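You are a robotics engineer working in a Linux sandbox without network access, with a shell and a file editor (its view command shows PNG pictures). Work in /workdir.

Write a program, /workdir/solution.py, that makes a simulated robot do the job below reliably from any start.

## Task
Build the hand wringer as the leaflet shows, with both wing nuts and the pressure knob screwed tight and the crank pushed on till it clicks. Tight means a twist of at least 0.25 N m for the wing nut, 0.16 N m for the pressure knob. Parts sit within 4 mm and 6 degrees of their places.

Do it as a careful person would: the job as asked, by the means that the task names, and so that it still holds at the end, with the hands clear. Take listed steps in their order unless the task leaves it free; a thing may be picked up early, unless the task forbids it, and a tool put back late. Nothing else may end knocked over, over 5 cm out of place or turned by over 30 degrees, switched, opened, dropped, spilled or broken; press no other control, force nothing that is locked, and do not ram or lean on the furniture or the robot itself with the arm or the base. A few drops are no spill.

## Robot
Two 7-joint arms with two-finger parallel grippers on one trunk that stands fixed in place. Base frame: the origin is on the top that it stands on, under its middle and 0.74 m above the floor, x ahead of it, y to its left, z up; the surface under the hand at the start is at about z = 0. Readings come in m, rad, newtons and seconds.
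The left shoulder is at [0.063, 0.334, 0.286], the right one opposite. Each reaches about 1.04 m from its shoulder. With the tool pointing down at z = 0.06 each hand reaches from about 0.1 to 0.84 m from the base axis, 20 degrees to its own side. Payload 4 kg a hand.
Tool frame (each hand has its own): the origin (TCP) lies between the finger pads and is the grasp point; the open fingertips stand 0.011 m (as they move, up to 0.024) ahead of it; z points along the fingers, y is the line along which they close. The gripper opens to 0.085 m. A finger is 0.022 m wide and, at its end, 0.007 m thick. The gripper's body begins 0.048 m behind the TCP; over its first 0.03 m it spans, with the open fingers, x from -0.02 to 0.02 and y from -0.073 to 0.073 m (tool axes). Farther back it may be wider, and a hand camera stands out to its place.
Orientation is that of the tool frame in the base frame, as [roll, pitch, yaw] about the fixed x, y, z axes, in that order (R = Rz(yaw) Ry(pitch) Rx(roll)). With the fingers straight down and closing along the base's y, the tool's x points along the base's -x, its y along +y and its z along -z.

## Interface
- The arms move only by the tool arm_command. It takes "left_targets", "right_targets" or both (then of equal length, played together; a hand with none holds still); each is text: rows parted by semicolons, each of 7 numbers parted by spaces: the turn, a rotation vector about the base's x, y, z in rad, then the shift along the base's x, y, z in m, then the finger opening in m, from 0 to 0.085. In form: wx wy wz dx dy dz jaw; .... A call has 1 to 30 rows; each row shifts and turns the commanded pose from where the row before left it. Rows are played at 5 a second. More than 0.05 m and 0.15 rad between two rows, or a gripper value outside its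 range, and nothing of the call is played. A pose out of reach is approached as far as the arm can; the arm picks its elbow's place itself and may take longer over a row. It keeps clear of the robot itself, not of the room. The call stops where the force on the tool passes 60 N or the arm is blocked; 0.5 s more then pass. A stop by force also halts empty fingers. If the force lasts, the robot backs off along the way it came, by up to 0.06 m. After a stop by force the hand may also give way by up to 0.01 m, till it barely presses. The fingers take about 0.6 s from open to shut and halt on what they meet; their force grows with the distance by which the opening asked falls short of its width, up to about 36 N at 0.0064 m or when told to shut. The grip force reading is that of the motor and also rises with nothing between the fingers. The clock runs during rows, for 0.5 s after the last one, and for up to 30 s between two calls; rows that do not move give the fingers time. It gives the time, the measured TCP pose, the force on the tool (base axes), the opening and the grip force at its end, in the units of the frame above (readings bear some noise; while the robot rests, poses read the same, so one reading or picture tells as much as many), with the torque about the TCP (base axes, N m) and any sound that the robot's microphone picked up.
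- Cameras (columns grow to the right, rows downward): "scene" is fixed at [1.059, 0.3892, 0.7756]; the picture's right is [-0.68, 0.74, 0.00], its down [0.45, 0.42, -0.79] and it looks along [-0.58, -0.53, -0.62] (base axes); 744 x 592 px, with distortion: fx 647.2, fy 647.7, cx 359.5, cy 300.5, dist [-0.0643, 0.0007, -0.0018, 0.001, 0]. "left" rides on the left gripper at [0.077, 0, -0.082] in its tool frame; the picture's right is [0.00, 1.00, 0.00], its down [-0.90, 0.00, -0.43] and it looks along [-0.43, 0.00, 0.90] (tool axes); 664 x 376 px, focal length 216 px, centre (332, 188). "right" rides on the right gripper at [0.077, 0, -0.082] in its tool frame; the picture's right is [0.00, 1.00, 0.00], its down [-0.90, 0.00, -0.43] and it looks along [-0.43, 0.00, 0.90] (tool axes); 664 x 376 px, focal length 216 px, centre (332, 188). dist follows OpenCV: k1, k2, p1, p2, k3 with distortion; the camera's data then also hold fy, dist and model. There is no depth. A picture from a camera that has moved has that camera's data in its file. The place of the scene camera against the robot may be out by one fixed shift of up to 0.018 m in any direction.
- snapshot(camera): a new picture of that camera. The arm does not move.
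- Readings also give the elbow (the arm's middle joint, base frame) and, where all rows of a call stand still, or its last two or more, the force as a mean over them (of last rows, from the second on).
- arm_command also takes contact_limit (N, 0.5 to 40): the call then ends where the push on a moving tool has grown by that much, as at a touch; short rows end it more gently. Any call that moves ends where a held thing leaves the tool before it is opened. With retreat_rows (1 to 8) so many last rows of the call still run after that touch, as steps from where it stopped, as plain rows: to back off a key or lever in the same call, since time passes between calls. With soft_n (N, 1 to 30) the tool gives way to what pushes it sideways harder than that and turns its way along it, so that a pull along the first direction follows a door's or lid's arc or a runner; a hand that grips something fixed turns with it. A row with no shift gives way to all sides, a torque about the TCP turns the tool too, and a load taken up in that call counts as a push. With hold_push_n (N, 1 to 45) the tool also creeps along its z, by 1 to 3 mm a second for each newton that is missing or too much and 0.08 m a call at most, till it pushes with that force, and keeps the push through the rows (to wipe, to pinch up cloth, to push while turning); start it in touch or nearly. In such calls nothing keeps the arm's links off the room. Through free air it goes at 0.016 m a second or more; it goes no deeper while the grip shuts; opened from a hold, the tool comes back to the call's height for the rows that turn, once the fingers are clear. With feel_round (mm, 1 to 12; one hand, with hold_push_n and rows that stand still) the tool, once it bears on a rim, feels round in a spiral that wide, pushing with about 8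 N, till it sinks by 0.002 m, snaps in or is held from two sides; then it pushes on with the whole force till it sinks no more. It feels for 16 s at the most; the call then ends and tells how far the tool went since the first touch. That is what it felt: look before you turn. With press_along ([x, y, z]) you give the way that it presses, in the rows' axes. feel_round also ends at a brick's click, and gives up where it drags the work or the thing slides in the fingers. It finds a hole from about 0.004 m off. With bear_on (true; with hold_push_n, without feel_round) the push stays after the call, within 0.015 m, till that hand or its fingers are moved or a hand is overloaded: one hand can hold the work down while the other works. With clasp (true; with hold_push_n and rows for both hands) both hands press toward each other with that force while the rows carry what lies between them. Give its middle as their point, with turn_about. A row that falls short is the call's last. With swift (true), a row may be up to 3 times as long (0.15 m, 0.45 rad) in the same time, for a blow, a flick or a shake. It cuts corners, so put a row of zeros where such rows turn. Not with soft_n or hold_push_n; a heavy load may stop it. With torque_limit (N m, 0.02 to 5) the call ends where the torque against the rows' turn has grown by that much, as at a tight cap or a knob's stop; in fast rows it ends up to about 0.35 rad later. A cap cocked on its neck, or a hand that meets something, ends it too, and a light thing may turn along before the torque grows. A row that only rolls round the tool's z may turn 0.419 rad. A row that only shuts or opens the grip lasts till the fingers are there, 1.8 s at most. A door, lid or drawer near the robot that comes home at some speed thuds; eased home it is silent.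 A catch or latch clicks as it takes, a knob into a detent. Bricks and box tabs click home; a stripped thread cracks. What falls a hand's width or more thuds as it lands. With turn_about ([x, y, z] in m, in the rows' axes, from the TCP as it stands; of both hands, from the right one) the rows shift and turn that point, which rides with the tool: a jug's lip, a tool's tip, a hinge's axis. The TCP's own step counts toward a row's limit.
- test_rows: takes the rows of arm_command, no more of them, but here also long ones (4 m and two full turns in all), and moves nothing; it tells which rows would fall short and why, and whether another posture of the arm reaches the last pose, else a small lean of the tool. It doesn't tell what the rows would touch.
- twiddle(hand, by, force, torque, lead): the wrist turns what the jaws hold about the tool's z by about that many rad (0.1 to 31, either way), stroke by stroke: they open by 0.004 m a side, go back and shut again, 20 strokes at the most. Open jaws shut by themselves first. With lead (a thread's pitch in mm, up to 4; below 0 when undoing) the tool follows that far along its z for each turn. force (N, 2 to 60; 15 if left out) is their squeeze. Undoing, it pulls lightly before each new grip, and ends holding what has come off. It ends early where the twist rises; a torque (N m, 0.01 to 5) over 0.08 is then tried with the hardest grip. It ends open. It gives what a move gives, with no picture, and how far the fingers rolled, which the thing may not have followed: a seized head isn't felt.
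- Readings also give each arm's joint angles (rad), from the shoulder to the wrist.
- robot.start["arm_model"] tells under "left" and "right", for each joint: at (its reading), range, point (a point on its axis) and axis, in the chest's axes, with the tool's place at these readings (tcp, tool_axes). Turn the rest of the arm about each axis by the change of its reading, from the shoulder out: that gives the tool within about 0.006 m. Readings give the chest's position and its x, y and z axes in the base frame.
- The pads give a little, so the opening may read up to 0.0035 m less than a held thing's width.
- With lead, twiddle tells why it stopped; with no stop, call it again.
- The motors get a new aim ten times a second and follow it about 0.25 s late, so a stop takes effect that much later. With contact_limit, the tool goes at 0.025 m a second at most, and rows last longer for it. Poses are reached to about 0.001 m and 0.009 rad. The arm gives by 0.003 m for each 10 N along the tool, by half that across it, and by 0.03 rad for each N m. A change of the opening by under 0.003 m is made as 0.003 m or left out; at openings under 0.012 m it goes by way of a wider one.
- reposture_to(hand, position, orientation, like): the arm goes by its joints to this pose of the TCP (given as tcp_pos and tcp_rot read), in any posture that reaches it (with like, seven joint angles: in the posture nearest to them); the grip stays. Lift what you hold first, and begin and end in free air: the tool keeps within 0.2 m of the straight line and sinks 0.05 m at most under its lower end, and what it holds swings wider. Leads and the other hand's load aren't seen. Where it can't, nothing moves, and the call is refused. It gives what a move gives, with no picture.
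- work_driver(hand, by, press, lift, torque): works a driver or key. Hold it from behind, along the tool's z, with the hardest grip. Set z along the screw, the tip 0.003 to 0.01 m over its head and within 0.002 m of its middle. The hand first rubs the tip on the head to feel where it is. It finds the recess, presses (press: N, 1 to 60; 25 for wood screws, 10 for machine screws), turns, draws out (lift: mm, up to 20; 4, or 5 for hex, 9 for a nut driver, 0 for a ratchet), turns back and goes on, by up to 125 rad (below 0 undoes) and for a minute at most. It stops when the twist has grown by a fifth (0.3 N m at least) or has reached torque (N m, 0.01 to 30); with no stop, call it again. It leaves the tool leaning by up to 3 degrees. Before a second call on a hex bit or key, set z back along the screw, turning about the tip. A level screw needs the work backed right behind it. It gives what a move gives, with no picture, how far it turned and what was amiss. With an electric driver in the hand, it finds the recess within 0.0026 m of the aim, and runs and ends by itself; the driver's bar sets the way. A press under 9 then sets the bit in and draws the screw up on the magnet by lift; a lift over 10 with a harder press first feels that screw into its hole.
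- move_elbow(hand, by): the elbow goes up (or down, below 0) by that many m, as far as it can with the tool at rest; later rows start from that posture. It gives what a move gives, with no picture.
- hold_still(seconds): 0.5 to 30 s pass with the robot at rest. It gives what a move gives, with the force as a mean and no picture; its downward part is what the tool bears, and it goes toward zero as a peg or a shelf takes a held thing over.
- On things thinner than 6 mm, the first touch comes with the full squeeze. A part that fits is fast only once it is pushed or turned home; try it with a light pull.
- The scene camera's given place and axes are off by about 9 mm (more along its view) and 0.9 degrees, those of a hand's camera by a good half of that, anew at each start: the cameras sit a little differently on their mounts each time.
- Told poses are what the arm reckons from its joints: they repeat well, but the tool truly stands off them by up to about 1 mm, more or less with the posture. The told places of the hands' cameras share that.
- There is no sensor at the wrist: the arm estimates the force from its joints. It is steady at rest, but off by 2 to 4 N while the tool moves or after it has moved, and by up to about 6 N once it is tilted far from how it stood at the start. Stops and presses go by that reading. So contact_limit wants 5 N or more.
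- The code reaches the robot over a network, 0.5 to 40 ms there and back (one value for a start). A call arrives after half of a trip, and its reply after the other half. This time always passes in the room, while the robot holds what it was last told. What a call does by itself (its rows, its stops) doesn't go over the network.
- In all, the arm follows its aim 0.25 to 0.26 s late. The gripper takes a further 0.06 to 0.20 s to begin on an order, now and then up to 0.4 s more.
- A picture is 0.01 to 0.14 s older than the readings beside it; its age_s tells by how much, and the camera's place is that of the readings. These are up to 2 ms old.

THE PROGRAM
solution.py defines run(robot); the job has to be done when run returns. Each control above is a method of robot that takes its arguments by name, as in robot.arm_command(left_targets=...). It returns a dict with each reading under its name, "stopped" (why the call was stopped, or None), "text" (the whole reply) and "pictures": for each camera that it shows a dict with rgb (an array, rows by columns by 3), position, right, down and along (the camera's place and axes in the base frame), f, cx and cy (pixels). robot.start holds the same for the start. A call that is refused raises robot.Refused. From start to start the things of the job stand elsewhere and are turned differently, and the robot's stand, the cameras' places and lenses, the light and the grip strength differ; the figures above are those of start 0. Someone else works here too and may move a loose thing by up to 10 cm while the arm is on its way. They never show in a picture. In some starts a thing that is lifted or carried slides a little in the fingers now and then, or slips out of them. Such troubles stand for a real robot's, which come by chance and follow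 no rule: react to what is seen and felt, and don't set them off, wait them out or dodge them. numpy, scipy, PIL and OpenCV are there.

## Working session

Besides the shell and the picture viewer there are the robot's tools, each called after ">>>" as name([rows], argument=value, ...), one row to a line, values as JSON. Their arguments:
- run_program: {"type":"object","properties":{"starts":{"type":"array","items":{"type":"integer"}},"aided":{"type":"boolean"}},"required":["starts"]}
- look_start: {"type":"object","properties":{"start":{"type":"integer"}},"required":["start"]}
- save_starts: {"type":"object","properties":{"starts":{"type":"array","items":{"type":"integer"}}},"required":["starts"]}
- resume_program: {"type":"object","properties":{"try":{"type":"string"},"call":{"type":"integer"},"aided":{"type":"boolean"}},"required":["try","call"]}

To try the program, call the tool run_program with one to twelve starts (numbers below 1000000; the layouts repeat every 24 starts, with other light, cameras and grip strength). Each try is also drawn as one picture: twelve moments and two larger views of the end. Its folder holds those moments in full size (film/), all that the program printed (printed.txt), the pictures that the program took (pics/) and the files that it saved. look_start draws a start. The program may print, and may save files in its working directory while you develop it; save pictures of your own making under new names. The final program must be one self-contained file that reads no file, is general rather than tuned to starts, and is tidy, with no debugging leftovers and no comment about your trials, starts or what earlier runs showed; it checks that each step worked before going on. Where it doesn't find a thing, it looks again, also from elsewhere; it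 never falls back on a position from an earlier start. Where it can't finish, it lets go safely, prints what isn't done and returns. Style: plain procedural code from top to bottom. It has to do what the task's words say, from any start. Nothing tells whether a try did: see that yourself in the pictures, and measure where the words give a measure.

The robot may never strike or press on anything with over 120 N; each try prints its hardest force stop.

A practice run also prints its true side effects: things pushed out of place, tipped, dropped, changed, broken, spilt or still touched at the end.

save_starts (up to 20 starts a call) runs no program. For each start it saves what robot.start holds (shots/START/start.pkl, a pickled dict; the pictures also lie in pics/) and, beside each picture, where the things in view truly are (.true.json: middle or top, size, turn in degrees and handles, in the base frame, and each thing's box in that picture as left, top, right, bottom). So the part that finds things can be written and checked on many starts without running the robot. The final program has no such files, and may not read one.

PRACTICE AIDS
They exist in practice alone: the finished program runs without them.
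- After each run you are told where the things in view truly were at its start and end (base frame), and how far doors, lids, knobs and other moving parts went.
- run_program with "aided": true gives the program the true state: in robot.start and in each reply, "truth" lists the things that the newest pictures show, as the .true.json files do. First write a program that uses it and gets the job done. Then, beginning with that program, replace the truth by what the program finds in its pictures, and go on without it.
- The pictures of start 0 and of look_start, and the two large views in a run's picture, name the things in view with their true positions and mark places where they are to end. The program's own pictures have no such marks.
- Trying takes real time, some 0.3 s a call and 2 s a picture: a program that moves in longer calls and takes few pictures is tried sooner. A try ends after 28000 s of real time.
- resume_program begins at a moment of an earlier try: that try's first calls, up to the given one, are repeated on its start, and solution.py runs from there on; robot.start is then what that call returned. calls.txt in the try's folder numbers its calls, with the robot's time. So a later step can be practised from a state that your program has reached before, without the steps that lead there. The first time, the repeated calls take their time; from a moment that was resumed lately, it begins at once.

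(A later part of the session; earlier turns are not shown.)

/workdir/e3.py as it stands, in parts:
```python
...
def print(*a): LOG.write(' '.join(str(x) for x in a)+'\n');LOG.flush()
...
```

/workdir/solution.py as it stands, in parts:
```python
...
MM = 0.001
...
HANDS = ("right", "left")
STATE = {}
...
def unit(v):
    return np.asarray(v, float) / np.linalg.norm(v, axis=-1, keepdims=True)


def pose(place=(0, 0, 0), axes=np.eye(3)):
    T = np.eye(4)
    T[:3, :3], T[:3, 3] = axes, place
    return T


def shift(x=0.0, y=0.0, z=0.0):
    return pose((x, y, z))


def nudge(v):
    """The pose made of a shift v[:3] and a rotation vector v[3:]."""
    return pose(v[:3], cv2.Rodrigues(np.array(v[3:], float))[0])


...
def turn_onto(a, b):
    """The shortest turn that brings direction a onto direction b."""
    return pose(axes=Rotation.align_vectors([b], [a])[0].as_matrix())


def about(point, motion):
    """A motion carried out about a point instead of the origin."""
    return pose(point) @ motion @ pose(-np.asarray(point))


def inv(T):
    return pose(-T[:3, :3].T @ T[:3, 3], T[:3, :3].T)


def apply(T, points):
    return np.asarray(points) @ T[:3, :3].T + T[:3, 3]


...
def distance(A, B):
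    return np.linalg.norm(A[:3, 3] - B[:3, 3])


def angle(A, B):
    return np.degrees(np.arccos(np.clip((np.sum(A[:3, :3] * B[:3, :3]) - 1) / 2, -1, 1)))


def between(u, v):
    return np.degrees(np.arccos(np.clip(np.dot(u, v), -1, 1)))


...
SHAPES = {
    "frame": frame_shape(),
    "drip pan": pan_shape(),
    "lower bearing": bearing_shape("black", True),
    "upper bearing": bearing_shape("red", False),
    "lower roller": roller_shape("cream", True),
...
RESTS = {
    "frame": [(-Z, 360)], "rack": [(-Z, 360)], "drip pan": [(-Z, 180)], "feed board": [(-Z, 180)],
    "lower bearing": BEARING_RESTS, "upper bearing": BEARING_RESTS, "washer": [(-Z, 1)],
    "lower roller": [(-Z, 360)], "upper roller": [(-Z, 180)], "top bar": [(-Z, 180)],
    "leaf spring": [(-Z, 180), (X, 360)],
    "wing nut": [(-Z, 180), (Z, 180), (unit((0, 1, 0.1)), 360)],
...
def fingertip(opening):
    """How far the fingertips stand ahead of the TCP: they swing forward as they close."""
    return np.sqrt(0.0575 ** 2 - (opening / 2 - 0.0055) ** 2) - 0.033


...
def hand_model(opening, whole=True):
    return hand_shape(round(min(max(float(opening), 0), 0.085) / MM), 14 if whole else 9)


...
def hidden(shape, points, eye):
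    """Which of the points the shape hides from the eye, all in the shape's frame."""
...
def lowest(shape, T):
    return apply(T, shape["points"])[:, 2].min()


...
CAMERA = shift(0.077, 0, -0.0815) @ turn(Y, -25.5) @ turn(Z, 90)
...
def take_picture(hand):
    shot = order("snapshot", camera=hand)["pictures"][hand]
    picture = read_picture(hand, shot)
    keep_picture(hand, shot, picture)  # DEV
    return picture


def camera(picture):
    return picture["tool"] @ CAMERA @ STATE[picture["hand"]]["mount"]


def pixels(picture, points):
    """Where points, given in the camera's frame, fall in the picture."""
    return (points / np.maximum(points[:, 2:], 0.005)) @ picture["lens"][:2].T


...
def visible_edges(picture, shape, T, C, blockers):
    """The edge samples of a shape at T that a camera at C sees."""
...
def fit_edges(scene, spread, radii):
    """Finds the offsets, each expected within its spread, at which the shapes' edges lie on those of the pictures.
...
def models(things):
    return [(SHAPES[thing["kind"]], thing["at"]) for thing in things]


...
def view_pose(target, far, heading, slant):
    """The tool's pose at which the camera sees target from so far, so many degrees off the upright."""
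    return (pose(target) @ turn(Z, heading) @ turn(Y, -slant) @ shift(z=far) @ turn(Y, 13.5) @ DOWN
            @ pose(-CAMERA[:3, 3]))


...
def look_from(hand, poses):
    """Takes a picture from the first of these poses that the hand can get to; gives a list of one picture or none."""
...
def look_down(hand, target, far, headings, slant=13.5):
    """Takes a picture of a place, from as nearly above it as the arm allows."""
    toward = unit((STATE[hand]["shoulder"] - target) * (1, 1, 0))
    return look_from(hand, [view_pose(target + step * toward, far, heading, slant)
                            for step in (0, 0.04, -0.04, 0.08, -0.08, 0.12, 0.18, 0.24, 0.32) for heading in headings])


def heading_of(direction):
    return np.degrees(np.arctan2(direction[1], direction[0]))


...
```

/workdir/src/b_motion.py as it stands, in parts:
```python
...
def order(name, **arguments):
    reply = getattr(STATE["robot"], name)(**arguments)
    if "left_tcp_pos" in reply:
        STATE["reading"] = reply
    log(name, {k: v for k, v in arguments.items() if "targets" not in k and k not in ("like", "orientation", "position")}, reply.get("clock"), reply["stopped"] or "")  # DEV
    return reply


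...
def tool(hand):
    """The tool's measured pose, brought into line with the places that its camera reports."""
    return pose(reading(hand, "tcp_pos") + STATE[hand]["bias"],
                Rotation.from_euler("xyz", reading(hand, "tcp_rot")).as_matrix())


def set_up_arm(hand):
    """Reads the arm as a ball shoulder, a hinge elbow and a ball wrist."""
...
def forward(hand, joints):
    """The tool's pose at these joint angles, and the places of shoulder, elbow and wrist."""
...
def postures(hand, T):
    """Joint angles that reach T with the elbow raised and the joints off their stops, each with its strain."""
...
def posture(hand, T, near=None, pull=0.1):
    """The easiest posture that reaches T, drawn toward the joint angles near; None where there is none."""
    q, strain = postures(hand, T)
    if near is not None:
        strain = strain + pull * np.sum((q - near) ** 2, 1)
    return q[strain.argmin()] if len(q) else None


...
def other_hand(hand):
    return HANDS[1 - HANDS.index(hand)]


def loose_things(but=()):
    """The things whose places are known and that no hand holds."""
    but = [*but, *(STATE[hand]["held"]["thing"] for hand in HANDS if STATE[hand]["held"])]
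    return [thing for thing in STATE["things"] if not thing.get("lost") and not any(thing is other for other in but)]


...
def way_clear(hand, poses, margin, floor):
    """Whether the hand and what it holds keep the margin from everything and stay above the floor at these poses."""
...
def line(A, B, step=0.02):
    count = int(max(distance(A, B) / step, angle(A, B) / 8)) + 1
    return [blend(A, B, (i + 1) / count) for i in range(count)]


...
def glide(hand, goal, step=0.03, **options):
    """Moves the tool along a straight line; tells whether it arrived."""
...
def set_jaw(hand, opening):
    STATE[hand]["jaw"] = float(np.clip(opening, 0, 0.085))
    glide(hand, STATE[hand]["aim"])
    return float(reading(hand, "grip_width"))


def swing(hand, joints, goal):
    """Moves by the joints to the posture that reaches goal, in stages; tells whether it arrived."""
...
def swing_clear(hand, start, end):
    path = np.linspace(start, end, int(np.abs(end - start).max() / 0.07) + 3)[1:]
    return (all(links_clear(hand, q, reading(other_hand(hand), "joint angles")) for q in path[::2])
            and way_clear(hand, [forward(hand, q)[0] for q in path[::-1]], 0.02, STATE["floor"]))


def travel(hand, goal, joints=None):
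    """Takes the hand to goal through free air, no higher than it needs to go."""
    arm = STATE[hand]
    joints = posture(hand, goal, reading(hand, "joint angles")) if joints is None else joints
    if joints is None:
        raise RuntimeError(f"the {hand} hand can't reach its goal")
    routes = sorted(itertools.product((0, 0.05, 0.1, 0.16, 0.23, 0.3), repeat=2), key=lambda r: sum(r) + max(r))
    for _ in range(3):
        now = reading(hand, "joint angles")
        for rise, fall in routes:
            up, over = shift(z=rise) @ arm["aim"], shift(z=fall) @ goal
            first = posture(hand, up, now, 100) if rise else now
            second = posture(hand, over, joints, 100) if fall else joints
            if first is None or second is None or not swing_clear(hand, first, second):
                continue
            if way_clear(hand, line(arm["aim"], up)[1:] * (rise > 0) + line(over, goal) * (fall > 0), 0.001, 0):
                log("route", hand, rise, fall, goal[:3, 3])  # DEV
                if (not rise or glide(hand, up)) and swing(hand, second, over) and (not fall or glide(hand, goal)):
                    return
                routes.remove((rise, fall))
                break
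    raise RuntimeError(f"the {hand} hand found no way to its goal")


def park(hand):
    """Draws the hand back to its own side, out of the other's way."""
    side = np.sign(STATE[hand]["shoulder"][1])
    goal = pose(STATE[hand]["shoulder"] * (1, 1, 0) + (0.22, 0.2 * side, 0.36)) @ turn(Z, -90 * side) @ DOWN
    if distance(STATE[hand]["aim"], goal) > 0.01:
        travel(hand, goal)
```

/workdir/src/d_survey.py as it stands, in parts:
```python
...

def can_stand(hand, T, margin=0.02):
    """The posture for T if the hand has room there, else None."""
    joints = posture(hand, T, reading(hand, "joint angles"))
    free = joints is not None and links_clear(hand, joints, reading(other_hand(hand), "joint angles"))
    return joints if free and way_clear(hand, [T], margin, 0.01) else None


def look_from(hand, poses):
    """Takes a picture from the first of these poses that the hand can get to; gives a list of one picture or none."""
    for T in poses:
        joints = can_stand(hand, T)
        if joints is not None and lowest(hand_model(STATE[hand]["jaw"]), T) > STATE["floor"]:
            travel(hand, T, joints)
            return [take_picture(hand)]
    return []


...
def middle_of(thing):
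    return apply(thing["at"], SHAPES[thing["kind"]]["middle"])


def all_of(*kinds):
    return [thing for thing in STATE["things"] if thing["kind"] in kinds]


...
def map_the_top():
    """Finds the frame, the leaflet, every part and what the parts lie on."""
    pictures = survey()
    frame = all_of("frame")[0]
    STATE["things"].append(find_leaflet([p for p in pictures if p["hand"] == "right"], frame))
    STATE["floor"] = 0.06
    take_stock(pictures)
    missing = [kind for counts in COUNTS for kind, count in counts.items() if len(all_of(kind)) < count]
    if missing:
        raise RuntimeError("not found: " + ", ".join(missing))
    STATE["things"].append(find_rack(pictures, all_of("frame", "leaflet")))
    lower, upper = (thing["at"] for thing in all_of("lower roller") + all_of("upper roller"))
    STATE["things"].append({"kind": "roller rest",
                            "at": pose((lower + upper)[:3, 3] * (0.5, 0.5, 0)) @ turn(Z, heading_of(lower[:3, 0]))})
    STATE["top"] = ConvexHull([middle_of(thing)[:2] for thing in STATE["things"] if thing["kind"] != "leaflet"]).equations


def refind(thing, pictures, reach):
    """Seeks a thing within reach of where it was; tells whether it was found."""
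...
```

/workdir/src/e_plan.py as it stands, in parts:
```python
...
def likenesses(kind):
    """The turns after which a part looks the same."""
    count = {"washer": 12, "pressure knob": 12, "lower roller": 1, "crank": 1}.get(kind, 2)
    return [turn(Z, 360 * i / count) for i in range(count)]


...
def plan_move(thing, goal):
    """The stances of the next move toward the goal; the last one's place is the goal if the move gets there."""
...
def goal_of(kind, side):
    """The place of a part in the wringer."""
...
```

```bash
cd /workdir && cat > src/f_hands.py <<'EOF'


# ---------------------------------------------------------------- measuring at the wringer

def near_things(thing, T, reach=0.2):
    return [other for other in loose_things([thing])
            if np.linalg.norm(middle_of(other) - T[:3, 3]) < reach + SHAPES[other["kind"]]["radius"]]


def watch(hand, thing, T):
    """Takes a picture of a part at T from the side, with the hand that doesn't hold it."""
    shape, holder = SHAPES[thing["kind"]], other_hand(hand)
    middle, points = apply(T, shape["middle"]), apply(T, shape["at"][::len(shape["at"]) // 40])
    blockers = models(near_things(thing, T, 0.05)) + [(hand_model(STATE[holder]["jaw"]), tool(holder))]
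    first_ray = unit(middle - (tool(holder) @ CAMERA)[:3, 3])
    options = []
    for heading, slant, far in itertools.product(range(0, 360, 30), (40, 55, 70), (0.17, 0.22, 0.3)):
        V = view_pose(middle, far + 0.3 * shape["radius"], heading, slant)
        eye = (V @ CAMERA)[:3, 3]
        ray = unit(middle - eye)
        q, strain = postures(hand, V)
        if len(q):
            shown = ~np.any([hidden(other, apply(inv(B), points), apply(inv(B), eye)) for other, B in blockers], 0)
            broadside = 1 - 0.8 * abs(ray @ T[:3, 1]) * (shape["radius"] > 0.06)
            options.append((shown.mean() ** 2 * (0.3 + np.linalg.norm(np.cross(ray, first_ray))) * broadside / far
                            / (1 + 0.1 * strain.min() + distance(V, STATE[hand]["aim"]) ** 0.3), V))
    return look_from(hand, [V for _, V in sorted(options, key=lambda option: -option[0])])


def register(picture, things, hiding):
    """Corrects the pose from which a picture was taken, so that it agrees with these things in it."""
    told, lens = picture["tool"], CAMERA @ STATE[picture["hand"]]["mount"]
    hiding = picture["hands"] + hiding

    def scene(x):
        return [(picture, SHAPES[thing["kind"]], thing["at"], told @ nudge(x) @ lens, hiding) for thing in things]

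    offsets, share, sigma = fit_edges(scene, [0.0015] * 3 + [0.003] * 3, (5, 3, 2, 1.5))
    log("  registered", picture["hand"], offsets[:3] / MM, offsets[3:] * 1000, "%.2f" % share, sigma[:3] / MM)  # DEV
    return {**picture, "tool": told @ nudge(offsets)}


def measure(thing, T, pictures, place, pivot, spread, starts):
    """Fits a part near T, free to move about the pivot by the spread; gives its pose and the share of its edges found."""
    shape = SHAPES[thing["kind"]]
    around = models(near_things(thing, T))
    views = [(picture, camera(picture), picture["hands"] + around) for picture in pictures]
    found = []
    for start in starts:
        def moved(x):
            return pivot @ nudge(x + start) @ inv(pivot) @ T

        offsets, share, sigma = fit_edges(lambda x: [(p, shape, moved(x), C, hiding) for p, C, hiding in views],
                                          spread, (4, 3, 2, 1.5))
        log("    fit", (offsets + start)[:3] / MM, np.degrees((offsets + start)[3:]), "%.2f" % share, sigma[:3] / MM)  # DEV
        found.append((share - 0.03 * np.linalg.norm((offsets + start) / spread), moved(offsets), share))
        if found[0][0] > 0.6:
            break
    return max(found, key=lambda one: one[0])[1:]


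def sight(hand, thing, T, place):
    """Pictures of a part at about T by this hand and by the other, brought into line with what it is to go on."""
    pictures = watch(other_hand(hand), thing, T)
    pictures = [take_picture(hand)] + pictures
    hiding = models(near_things(thing, T)) + [(SHAPES[thing["kind"]], T)]
    return pictures[0]["tool"], [register(p, place["on"], hiding) if place["on"] else p for p in pictures]


def locate_held(hand, place):
    """Measures how the part sits in the fingers; gives the pose of the tool's aim in the part's axes."""
    held = STATE[hand]["held"]
    thing = held["thing"]
    told, pictures = sight(hand, thing, thing["at"], place)
    true = pictures[0]["tool"]
    radius = SHAPES[thing["kind"]]["radius"]
    lean = min(0.15, 0.005 / radius)
    starts = [np.array([x, 0, z, 0, tip, 0]) for x, z, tip in itertools.product(
        (0, 0.004, -0.004), (0, 0.004, -0.004), (0, lean, -lean))]
    T, share = measure(thing, true @ inv(held["at"]), pictures, place, true @ shift(z=fingertip(held["width"]) - 0.005),
                       np.array([0.002, 0.0004, 0.002, 0.01, 0.05, 0.015 if radius > 0.06 else 0.04]), starts)
    log("  held", thing["kind"], "slid", (inv(true @ inv(held["at"])) @ T)[:3, 3] / MM, "%.2f" % share)  # DEV
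    keep_fit(pictures, thing, T)  # DEV
    held["at"] = inv(T) @ true
    thing["at"] = T
    return inv(T) @ told


# ---------------------------------------------------------------- taking and setting down

def level(thing):
    """Takes the noise out of the tilt of a thing that lies flat."""
    middle = middle_of(thing)
    for (down, _), likeness in itertools.product(RESTS[thing["kind"]], likenesses(thing["kind"])[:2]):
        now = (thing["at"] @ likeness)[:3, :3] @ down
        if between(now, -Z) < 3:
            thing["at"] = about(middle, turn_onto(now, -Z)) @ thing["at"]
            return


def nearest_likeness(kind, T, wanted):
    return min((T @ likeness for likeness in likenesses(kind)), key=lambda other: angle(other, wanted))


def pick_up(thing, stance):
    """Looks at a part once more and lifts it; tells whether the hand has it."""
    hand, grip, kind = stance["hand"], stance["grip"], thing["kind"]
    arm = STATE[hand]
    park(other_hand(hand))
    end = stance["at"] @ grip["at"]
    heading = heading_of(-end[:3, 0])
    pictures = look_down(hand, middle_of(thing), 0.17 + 0.6 * SHAPES[kind]["radius"],
                         (heading + 90, heading - 90, heading, heading + 180))
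    arm["jaw"] = grip["opening"]
    travel(hand, end @ shift(z=-0.06), posture(hand, end @ shift(z=-0.06), stance["joints"], 100))
    set_jaw(hand, grip["opening"])
    pictures.append(take_picture(hand))
    if not refind(thing, pictures, 0.12):
        thing["lost"] = True
        return False
    level(thing)
    keep_fit(pictures, thing, thing["at"])  # DEV
    T = nearest_likeness(kind, thing["at"], stance["at"])
    if distance(T, stance["at"]) > 0.008 or angle(T, stance["at"]) > 12:
        return False
    end = T @ grip["at"]
    end = shift(z=max(0, 0.0008 - lowest(hand_model(grip["width"]), end))) @ end
    glide(hand, end @ shift(z=-0.03))
    if glide(hand, end, 0.01, contact_limit=14):
        width = set_jaw(hand, grip["width"] - 0.008)
        log("  gripped", kind, "%.1f of %.1f" % (width / MM, grip["width"] / MM))  # DEV
        if -0.0045 < width - grip["width"] < 0.002:
            arm["held"] = {**grip, "thing": thing, "at": inv(T) @ end}
            glide(hand, pose(stance["place"]["rise"] * stance["place"]["way"]) @ end, 0.012)
            return True
        set_jaw(hand, grip["opening"])
    glide(hand, arm["aim"] @ shift(z=-0.06))
    return False


def let_go(hand):
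    """Opens the fingers and draws them back."""
    arm = STATE[hand]
    held, arm["held"] = arm["held"], None
    if held:
        set_jaw(hand, held["opening"])
    glide(hand, arm["aim"] @ shift(z=-0.06), 0.015)


def line_up(stance):
    """Brings the held part before its place and corrects its pose there; gives the tool's pose at the place."""
    hand, place = stance["hand"], stance["place"]
    out = pose(place["rise"] * place["way"])
    end = stance["at"] @ STATE[hand]["held"]["at"]
    travel(hand, out @ end, posture(hand, out @ end, stance["joints"], 100))
    for _ in range(4 * bool(place["on"])):
        before, end = end, stance["at"] @ locate_held(hand, place)
        glide(hand, out @ end)
        log("  corrected", (end - before)[:3, 3] / MM, "%.2f" % angle(end, before))  # DEV
        if distance(end, before) < 0.002 and angle(end, before) < 1:
            break
    return end


def set_down(stance):
    """Puts the held part at its place and lets it go."""
    hand, place = stance["hand"], stance["place"]
    arm, way = STATE[hand], place["way"]
    thing = arm["held"]["thing"]
    for _ in range(4):
        end = line_up(stance)
        glide(hand, pose((stance["short"] or -0.002) * way) @ end, 0.01, contact_limit=14)
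        left = (tool(hand) - end)[:3, 3] @ way
        log("  left", "%.1f" % (left / MM), "short", stance["short"])  # DEV
        if left < stance["short"] + 0.003:
            break
        glide(hand, pose(place["rise"] * way) @ end, 0.012)
    else:
        raise RuntimeError(f"the {thing['kind']} didn't go into its place")
    let_go(hand)
    thing["at"] = stance["at"]
    return thing


def seated(hand, thing, place):
    """Looks whether a part that was let go sits at its place."""
    wanted = thing["at"]
    pictures = sight(hand, thing, wanted, place)[1]
    starts = [np.r_[up * place["way"], 0, 0, 0] for up in np.arange(0, place["short"] + 0.009, 0.004)]
    T, share = measure(thing, wanted, pictures, place, pose(middle_of(thing)),
                       np.array([0.0015, 0.0015, 0.0015, 0.02, 0.02, 0.02]), starts)
    keep_fit(pictures, thing, T)  # DEV
    log("  seated", thing["kind"], (inv(wanted) @ T)[:3, 3] / MM, "%.1f" % angle(T, wanted), "%.2f" % share)  # DEV
    thing["at"] = T
    return True


def bring(thing, goal):
    """Moves a part to its goal, by way of other places if need be."""
    for _ in range(8):
        stages = plan_move(thing, goal)
        log("PLAN", thing["kind"], [(s["hand"], round(s["cost"], 1), s["short"]) for s in stages], stages[0]["grip"]["at"][:3, 2:].T)  # DEV
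        if not pick_up(thing, stages[0]):
            continue
        set_down(stages[-1])
        if stages[-1]["place"] is goal:
            seated(stages[-1]["hand"], thing, goal)
            return
    raise RuntimeError(f"the {thing['kind']} couldn't be fitted")
EOF
cat > src/y_run.py <<'EOF'


def run(robot):
    STATE.clear()
    STATE.update(robot=robot, reading=robot.start, things=[], floor=0.275)
    if not resume(robot):  # DEV
      for hand in HANDS:
        set_up_arm(hand)
      map_the_top()
    for number, (kind, side) in enumerate(STEPS[:11]):
        if number < STATE.get("step", 0): continue  # DEV
        checkpoint(number)  # DEV
        thing = next(thing for thing in all_of(kind) if not thing.get("fitted"))
        bring(thing, goal_of(kind, side))
        thing["fitted"] = True
    checkpoint(number + 1)  # DEV
    print("done", STATE["reading"]["clock"], time.process_time())
EOF
cat > src/z_dev.py <<'EOF'


import pickle, time, os  # DEV
np.set_printoptions(precision=3, suppress=True, linewidth=220)  # DEV
LOG = []  # DEV
RESUME = None  # DEV
def log(*a):  # DEV
    if not LOG: LOG.append(open("log.txt", "w"))  # DEV
    LOG[0].write(" ".join(str(x) for x in a) + "\n"); LOG[0].flush()  # DEV
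def keep_picture(hand, shot, picture):  # DEV
    n = STATE["count"] = STATE.get("count", -1) + 1  # DEV
    picture["number"] = n  # DEV
    state = {"things": [dict(t) for t in STATE["things"]], "mount": STATE[hand]["mount"], "arms": {h: STATE[h] for h in HANDS}}  # DEV
    reading = {k: v for k, v in STATE["reading"].items() if k not in ("pictures", "text", "truth", "arm_model")}  # DEV
    shot = dict(shot); shot["rgb"] = cv2.imencode(".png", shot["rgb"])[1]  # DEV
    pickle.dump({"hand": hand, "shot": shot, "reading": reading, "state": state, "truth": STATE.get("truth")}, open("P%03d.pkl" % n, "wb"))  # DEV
    log("picture", n, hand, "cam-aim", (picture["tool"][:3, 3] - STATE[hand]["aim"][:3, 3]) / MM, "cam-tcp", (picture["tool"][:3, 3] - tool(hand)[:3, 3]) / MM)  # DEV
def keep_fit(pictures, thing, T):  # DEV
    shape, ims = SHAPES[thing["kind"]], []  # DEV
    for p in pictures:  # DEV
        C = camera(p); im = (255 * (p["rgb"][:, :, ::-1] / 255.) ** 0.75).astype(np.uint8)  # DEV
        U = pixels(p, apply(inv(C) @ T, shape["points"])); lo = np.maximum(U.min(0) - 25, 0).astype(int); hi = np.minimum(U.max(0) + 25, (664, 376)).astype(int)  # DEV
        if np.any(hi - lo < 5): continue  # DEV
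        s = int(np.clip(450 / (hi - lo).max(), 1, 5)); im = cv2.resize(im[lo[1]:hi[1], lo[0]:hi[0]], None, fx=s, fy=s, interpolation=cv2.INTER_CUBIC)  # DEV
        for a in pixels(p, apply(inv(C) @ T, shape["at"][visible_edges(p, shape, T, C, p["hands"] + models(near_things(thing, T)))])):  # DEV
            cv2.circle(im, tuple((((a - lo + .5) * s - .5) * 16).astype(int)), 10, (255, 0, 255), -1, cv2.LINE_AA, 4)  # DEV
        ims.append(im)  # DEV
    if ims: cv2.imwrite("F%03d.png" % STATE["count"], np.hstack([np.pad(i, ((0, max(len(j) for j in ims) - len(i)), (0, 4), (0, 0))) for i in ims]))  # DEV
    for t in STATE.get("truth") or []:  # DEV
        if t["name"].endswith(thing["kind"]) and np.linalg.norm(t["centre"] - apply(T, shape["middle"])) < 0.03:  # DEV
            log("  TRUTH", STATE["count"], "est-true", (apply(T, shape["middle"]) - t["centre"]) / MM, "yaw %.1f" % heading_of(T[:3, 0]), t.get("yaw"), "tilt", t.get("tilt"), "true in frame", apply(inv(all_of("frame")[0]["at"]), t["centre"]) / MM)  # DEV
def checkpoint(step):  # DEV
    STATE["step"] = step; log("CHECKPOINT", step, "calls", STATE.get("calls"), "clock", STATE["reading"]["clock"], "cpu %.0f" % time.process_time())  # DEV
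    pickle.dump({k: v for k, v in STATE.items() if k not in ("robot", "reading")}, open("S%02d.pkl" % step, "wb"))  # DEV
def resume(robot):  # DEV
    if RESUME: STATE.update(pickle.loads(RESUME))  # DEV
    return bool(RESUME)  # DEV
EOF
python3 - <<'EOF'
p='/workdir/src/b_motion.py';s=open(p).read()
s=s.replace('''        STATE["reading"] = reply
''','''        STATE["reading"] = reply
    STATE["calls"] = STATE.get("calls", 0) + 1; STATE["truth"] = reply.get("truth") or STATE.get("truth")  # DEV
''')
s=s.replace('''log(name, {k''','''log(STATE["calls"], name, {k''')
open(p,'w').write(s)
EOF
cat > build.sh <<'EOF'
#!/bin/bash
# build.sh [final | path/to/Sxx.pkl]
cd /workdir
if [ "$1" = final ]; then cat src/[a-y]_*.py | grep -v '# DEV$' > solution.py; else cat src/*.py > solution.py; fi
if [ -f "$1" ]; then python3 -c "
import pickle;b=open('$1','rb').read();print('call',pickle.loads(b)['calls']);open('solution.py','a').write('RESUME = %r\n'%b)"; fi
python3 -c "import ast;ast.parse(open('solution.py').read())" && wc -l solution.py
EOF
./build.sh; head -20 runs/006_start24/calls.txt | cut -c1-150
```

```text
1627 solution.py
1 5.5 s reposture_to
2 10.9 s reposture_to
3 13.4 s reposture_to
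4 15.8 s reposture_to
5 15.8 s snapshot
6 18.3 s reposture_to
7 18.3 s snapshot
8 21.6 s reposture_to
9 21.6 s snapshot
10 28.3 s reposture_to
11 28.3 s snapshot
12 33.8 s reposture_to
13 33.8 s snapshot
14 37.8 s reposture_to
15 37.8 s snapshot
16 42.0 s reposture_to
17 42.0 s snapshot
18 44.1 s reposture_to
19 44.1 s snapshot
20 45.9 s reposture_to
```

>>> run_program(starts=[0], aided=true)

```text
start 0: the program crashed; ended at 68 s after 29 calls; force stops 0; side effects: none; picture: runs/008_start0/film.png
truly, at the start (base frame, m): drip pan middle [0.475, 0.198, 0.011], turned 157.0 degrees; lower bearing middle [0.453, -0.41, 0.013], turned 70.0 degrees; upper bearing middle [0.571, -0.595, 0.013], turned 24.0 degrees; lower bearing middle [0.369, -0.457, 0.013], turned -27.0 degrees; upper bearing middle [0.548, -0.53, 0.013], turned 165.0 degrees; lower roller middle [0.364, -0.537, 0.026], turned 93.0 degrees; upper roller middle [0.386, -0.616, 0.026], turned 93.0 degrees; leaf spring middle [0.372, 0.064, 0.01], turned 178.0 degrees; top bar middle [0.356, -0.77, 0.01], turned 15.0 degrees; wringer washer middle [0.559, -0.277, 0.017], turned 89.0 degrees; wringer washer middle [0.56, -0.223, 0.017], turned 89.0 degrees; feed board middle [0.312, -0.044, 0.006], turned -162.0 degrees; wing nut middle [0.497, -0.148, 0.011], turned 93.0 degrees; wing nut middle [0.49, -0.345, 0.011], turned 140.0 degrees; pressure knob middle [0.47, -0.253, 0.017], turned 14.0 degrees; wringer crank middle [0.56, 0.022, 0.012], turned 163.0 degrees
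truly, at the end (base frame, m): drip pan middle [0.475, 0.198, 0.011], turned 157.0 degrees; lower bearing middle [0.453, -0.41, 0.013], turned 70.0 degrees; upper bearing middle [0.571, -0.595, 0.013], turned 24.0 degrees; lower bearing middle [0.369, -0.457, 0.013], turned -27.0 degrees; upper bearing middle [0.548, -0.53, 0.013], turned 165.0 degrees; lower roller middle [0.364, -0.537, 0.026], turned 93.0 degrees; upper roller middle [0.386, -0.616, 0.026], turned 93.0 degrees; leaf spring middle [0.372, 0.064, 0.01], turned 178.0 degrees; top bar middle [0.356, -0.77, 0.01], turned 15.0 degrees; wringer washer middle [0.559, -0.277, 0.017], turned 89.0 degrees; wringer washer middle [0.56, -0.223, 0.017], turned 89.0 degrees; feed board middle [0.312, -0.044, 0.006], turned -162.0 degrees; wing nut middle [0.497, -0.148, 0.011], turned 93.0 degrees; wing nut middle [0.49, -0.345, 0.011], turned 140.0 degrees; pressure knob middle [0.47, -0.253, 0.017], turned 14.0 degrees; wringer crank middle [0.56, 0.022, 0.012], turned 163.0 degrees
Traceback (most recent call last):
  File "solution.py", line 1582, in run
    map_the_top()
    ~~~~~~~~~~~^^
  File "solution.py", line 1081, in map_the_top
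    pictures = survey()
  File "solution.py", line 942, in survey
    views += look_down(hand, apply(rough, (0.012, 0, 0.05)), 0.34, (heading, heading + 20, heading - 20), slant)
             ~~~~~~~~~^^^^^^^^^^^^^^^^^^^^^^^^^^^^^^^^^^^^^^^^^^^^^^^^^^^^^^^^^^^^^^^^^^^^^^^^^^^^^^^^^^^^^^^^^^
  File "solution.py", line 904, in look_down
    return look_from(hand, [view_pose(target + step * toward, far, heading, slant)
  File "solution.py", line 896, in look_from
    travel(hand, T, joints)
    ~~~~~~^^^^^^^^^^^^^^^^^
  File "solution.py", line 531, in travel
    raise RuntimeError(f"the {hand} hand found no way to its goal")
RuntimeError: the left hand found no way to its goal
```

```bash
cd /workdir && tail -22 runs/008_start0/log.txt | cut -c1-220; grep -n "route" runs/006_start24/log.txt | tail -12
```

```text
route right 0 0 [ 0.402 -0.75   0.307]
21 reposture_to {'hand': 'right'} 47.3 
    right off [ 0.559  0.644 -0.292] 0.2 q [-0.876  0.569  0.019  1.075 -0.009  1.497  2.466] F [2.1 0.2 0.6] w 85.1
22 snapshot {'camera': 'right'} None 
picture 8 right cam-aim [ 0.338  0.869 -0.398] cam-tcp [-0.221  0.225 -0.105]
route right 0 0 [ 0.272 -0.54   0.307]
23 reposture_to {'hand': 'right'} 50.8 
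    right off [0.26  0.204 0.088] 0.2 q [-0.81  -0.009 -0.028  1.864  0.002  1.286  2.353] F [ 1.4  0.9 -0.2] w 85.1
24 snapshot {'camera': 'right'} None 
picture 9 right cam-aim [ 0.009 -0.035  0.106] cam-tcp [-0.251 -0.239  0.018]
route right 0 0 [ 0.282 -0.535  0.36 ]
25 reposture_to {'hand': 'right'} 56.1 
    right off [-0.467 -0.261 -0.375] 0.3 q [-0.784 -0.012 -0.01   1.782  0.     1.37   0.778] F [ 1.1  0.6 -1.3] w 85.1
26 reposture_to {'hand': 'right'} 61.4 
    right off [-0.037 -0.828  0.168] 0.3 q [-0.766 -0.024 -0.012  1.71  -0.002  1.454 -0.822] F [ 0.4 -0.7 -0.2] w 85.1
route left 0 0 [ 0.262 -0.177  0.293]
27 reposture_to {'hand': 'left'} 64.8 
    left off [-0.119 -0.053 -0.088] 0.4 q [ 0.398  0.387  0.236  1.218 -0.031  1.651 -1.765] F [1.1 1.5 0.4] w 85.1
28 reposture_to {'hand': 'left'} 68.2 
    left off [-0.414 -0.276  0.023] 0.1 q [ 1.306  0.791  0.208  0.747 -0.054  1.831 -2.721] F [ 1.7  0.  -0.8] w 85.1
29 snapshot {'camera': 'left'} None 
picture 10 left cam-aim [-1.089 -0.992 -0.274] cam-tcp [-0.675 -0.717 -0.298]
52:route right 0 0 [ 0.408 -0.759  0.307]
57:route right 0 0 [ 0.278 -0.549  0.307]
62:route right 0 0 [ 0.282 -0.535  0.36 ]
67:route left 0 0 [ 0.267 -0.186  0.293]
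74:route left 0 0 [ 0.356 -0.204  0.294]
79:route left 0 0 [ 0.323 -0.246  0.299]
84:route left 0 0 [ 0.288 -0.295  0.294]
90:route left 0 0 [ 0.456 -0.15   0.307]
95:route left 0 0 [ 0.488 -0.011  0.307]
100:route left 0 0 [0.408 0.169 0.307]
105:route left 0 0 [ 0.278 -0.041  0.307]
110:route left 0 0 [0.283 0.534 0.36 ]
```

```bash
cd /workdir && python3 - <<'EOF'
p='/workdir/src/b_motion.py';s=open(p).read()
i=s.index('def travel(');j=s.index('def park(')
s=s[:i]+'''def raised(hand, T, joints):
    """T and poses ever higher above it to which the hand has a straight way, each with its posture."""
    found = [(T, joints)]
    inward = unit((STATE[hand]["shoulder"] - T[:3, 3]) * (1, 1, 0))
    for rise in (0.05, 0.1, 0.16, 0.23, 0.3):
        for way in (Z, Z + 0.5 * inward, Z - T[:3, 2], Z - 0.5 * inward):
            up = pose(rise * way / way[2].clip(1)) @ T
            q = posture(hand, up, joints, 100)
            if q is not None and np.abs(q - joints).max() < 1.3 and way_clear(hand, line(T, up, 0.03)[1:], 0.001, 0):
                found.append((up, q))
                break
    return found


def routes(hand, goal, joints):
    """Clear routes to the goal, the shortest first: a straight rise, swings of the joints, a straight way down."""
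    here = (STATE[hand]["aim"], reading(hand, "joint angles"))
    if swing_clear(hand, here[1], joints):
        yield [here, (goal, joints)]
    pairs = sorted(itertools.product(raised(hand, *here), raised(hand, goal, joints)),
                   key=lambda pair: 2 * max(pair[0][0][2, 3], pair[1][0][2, 3]) + pair[0][0][2, 3] + pair[1][0][2, 3])
    for first, last in pairs[1:]:
        if swing_clear(hand, first[1], last[1]):
            yield [first, last]
    chance = np.random.default_rng(0)
    for _ in range(150):
        first, last = pairs[chance.integers(len(pairs))]
        q = first[1] + (last[1] - first[1]) * chance.random(7) + chance.normal((0, -0.25, 0, 0, 0, 0, 0), 0.3)
        q = q.clip(*(STATE[hand]["range"] + (0.25, -0.25)).T)
        if swing_clear(hand, first[1], q) and swing_clear(hand, q, last[1]):
            yield [first, (forward(hand, q)[0], q), last]


def travel(hand, goal, joints=None):
    """Takes the hand to goal through free air; tells whether it got there."""
    arm = STATE[hand]
    joints = posture(hand, goal, reading(hand, "joint angles")) if joints is None else joints
    for failures in range(3 * (joints is not None)):
        route = next(itertools.islice(routes(hand, goal, joints), failures, None), None)
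        if route is None:
            break
        log("route", hand, [T[:3, 3] for T, _ in route], goal[:3, 3])  # DEV
        if ((route[0][0] is arm["aim"] or glide(hand, route[0][0])) and all(swing(hand, q, T) for T, q in route[1:])
                and (route[-1][0] is goal or glide(hand, goal))):
            return True
    return False


def go(hand, goal, near=None):
    """Takes the hand to goal, in the posture nearest to the joint angles near if they are given."""
    if not travel(hand, goal, None if near is None else posture(hand, goal, near, 100)):
        raise RuntimeError(f"the {hand} hand found no way to its goal")


'''+s[j:]
s=s.replace('''    if distance(STATE[hand]["aim"], goal) > 0.01:
        travel(hand, goal)''','''    if distance(STATE[hand]["aim"], goal) > 0.01:
        go(hand, goal)''')
open(p,'w').write(s)
p='/workdir/src/d_survey.py';s=open(p).read()
s=s.replace('''        if joints is not None and lowest(hand_model(STATE[hand]["jaw"]), T) > STATE["floor"]:
            travel(hand, T, joints)
            return [take_picture(hand)]''','''        if joints is not None and travel(hand, T, joints):
            return [take_picture(hand)]''')
s=s.replace('''way_clear(hand, [T], margin, 0.01) else None''','''way_clear(hand, [T], margin, STATE["floor"] + 0.01) else None''')
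s=s.replace('def can_stand(hand, T, margin=0.02):','def can_stand(hand, T):').replace('[T], margin, STATE','[T], 0.025, STATE')
s=s.replace('STATE["floor"] = 0.06','STATE["floor"] = 0.05')
open(p,'w').write(s)
p='/workdir/src/f_hands.py';s=open(p).read()
s=s.replace('''travel(hand, end @ shift(z=-0.06), posture(hand, end @ shift(z=-0.06), stance["joints"], 100))''','''go(hand, end @ shift(z=-0.06), stance["joints"])''')
s=s.replace('''travel(hand, out @ end, posture(hand, out @ end, stance["joints"], 100))''','''go(hand, out @ end, stance["joints"])''')
open(p,'w').write(s)
EOF
sed -i 's/floor=0.275/floor=0.265/' src/y_run.py; ./build.sh
```

```text
1656 solution.py
```

>>> run_program(starts=[0], aided=true)

```text
start 0: the program crashed; ended at 601 s after 280 calls; force stops 0; side effects: none; picture: runs/009_start0/film.png
truly, at the start (base frame, m): drip pan middle [0.475, 0.198, 0.011], turned 157.0 degrees; lower bearing middle [0.453, -0.41, 0.013], turned 70.0 degrees; upper bearing middle [0.571, -0.595, 0.013], turned 24.0 degrees; lower bearing middle [0.369, -0.457, 0.013], turned -27.0 degrees; upper bearing middle [0.548, -0.53, 0.013], turned 165.0 degrees; lower roller middle [0.364, -0.537, 0.026], turned 93.0 degrees; upper roller middle [0.386, -0.616, 0.026], turned 93.0 degrees; leaf spring middle [0.372, 0.064, 0.01], turned 178.0 degrees; top bar middle [0.356, -0.77, 0.01], turned 15.0 degrees; wringer washer middle [0.559, -0.277, 0.017], turned 89.0 degrees; wringer washer middle [0.56, -0.223, 0.017], turned 89.0 degrees; feed board middle [0.312, -0.044, 0.006], turned -162.0 degrees; wing nut middle [0.497, -0.148, 0.011], turned 93.0 degrees; wing nut middle [0.49, -0.345, 0.011], turned 140.0 degrees; pressure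 knob middle [0.47, -0.253, 0.017], turned 14.0 degrees; wringer crank middle [0.56, 0.022, 0.012], turned 163.0 degrees
truly, at the end (base frame, m): drip pan middle [0.325, -0.29, 0.027], turned 90.0 degrees; lower bearing middle [0.326, -0.403, 0.069], turned 90.0 degrees; upper bearing middle [0.325, -0.178, 0.125], turned 90.0 degrees; lower bearing middle [0.325, -0.178, 0.069], turned 90.0 degrees; upper bearing middle [0.325, -0.402, 0.127], turned -90.0 degrees; lower roller middle [0.326, -0.273, 0.078], turned 0.0 degrees; upper roller middle [0.324, -0.29, 0.117], turned -180.0 degrees; leaf spring middle [0.373, 0.05, 0.01], turned 179.0 degrees; top bar middle [0.356, -0.77, 0.01], turned 15.0 degrees; wringer washer middle [0.559, -0.277, 0.017], turned 89.0 degrees; wringer washer middle [0.56, -0.223, 0.017], turned 89.0 degrees; feed board middle [0.312, -0.044, 0.006], turned -162.0 degrees; wing nut middle [0.497, -0.148, 0.011], turned 93.0 degrees; wing nut middle [0.49, -0.345, 0.011], turned 140.0 degrees; pressure knob middle [0.47, -0.253, 0.017], turned 14.0 degrees; wringer crank middle [0.56, 0.022, 0.012], turned 163.0 degrees
Traceback (most recent call last):
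  File "solution.py", line 1616, in run
    bring(thing, goal_of(kind, side))
    ~~~~~^^^^^^^^^^^^^^^^^^^^^^^^^^^^
  File "solution.py", line 1598, in bring
    set_down(stages[-1])
    ~~~~~~~~^^^^^^^^^^^^
  File "solution.py", line 1564, in set_down
    end = line_up(stance)
  File "solution.py", line 1548, in line_up
    go(hand, out @ end, stance["joints"])
    ~~^^^^^^^^^^^^^^^^^^^^^^^^^^^^^^^^^^^
  File "solution.py", line 560, in go
    if not travel(hand, goal, None if near is None else posture(hand, goal, near, 100)):
           ~~~~~~^^^^^^^^^^^^^^^^^^^^^^^^^^^^^^^^^^^^^^^^^^^^^^^^^^^^^^^^^^^^^^^^^^^^^^
  File "solution.py", line 552, in travel
    if ((route[0][0] is arm["aim"] or glide(hand, route[0][0])) and all(swing(hand, q, T) for T, q in route[1:])
                                      ~~~~~^^^^^^^^^^^^^^^^^^^
  File "solution.py", line 477, in glide
    return after_move(hand, order("arm_command", **{f"{hand}_targets": rows}, **options), goal)
  File "solution.py", line 466, in after_move
    raise RuntimeError(f"the {held['thing']['kind']} slipped out of the fingers")
RuntimeError: the leaf spring slipped out of the fingers
```

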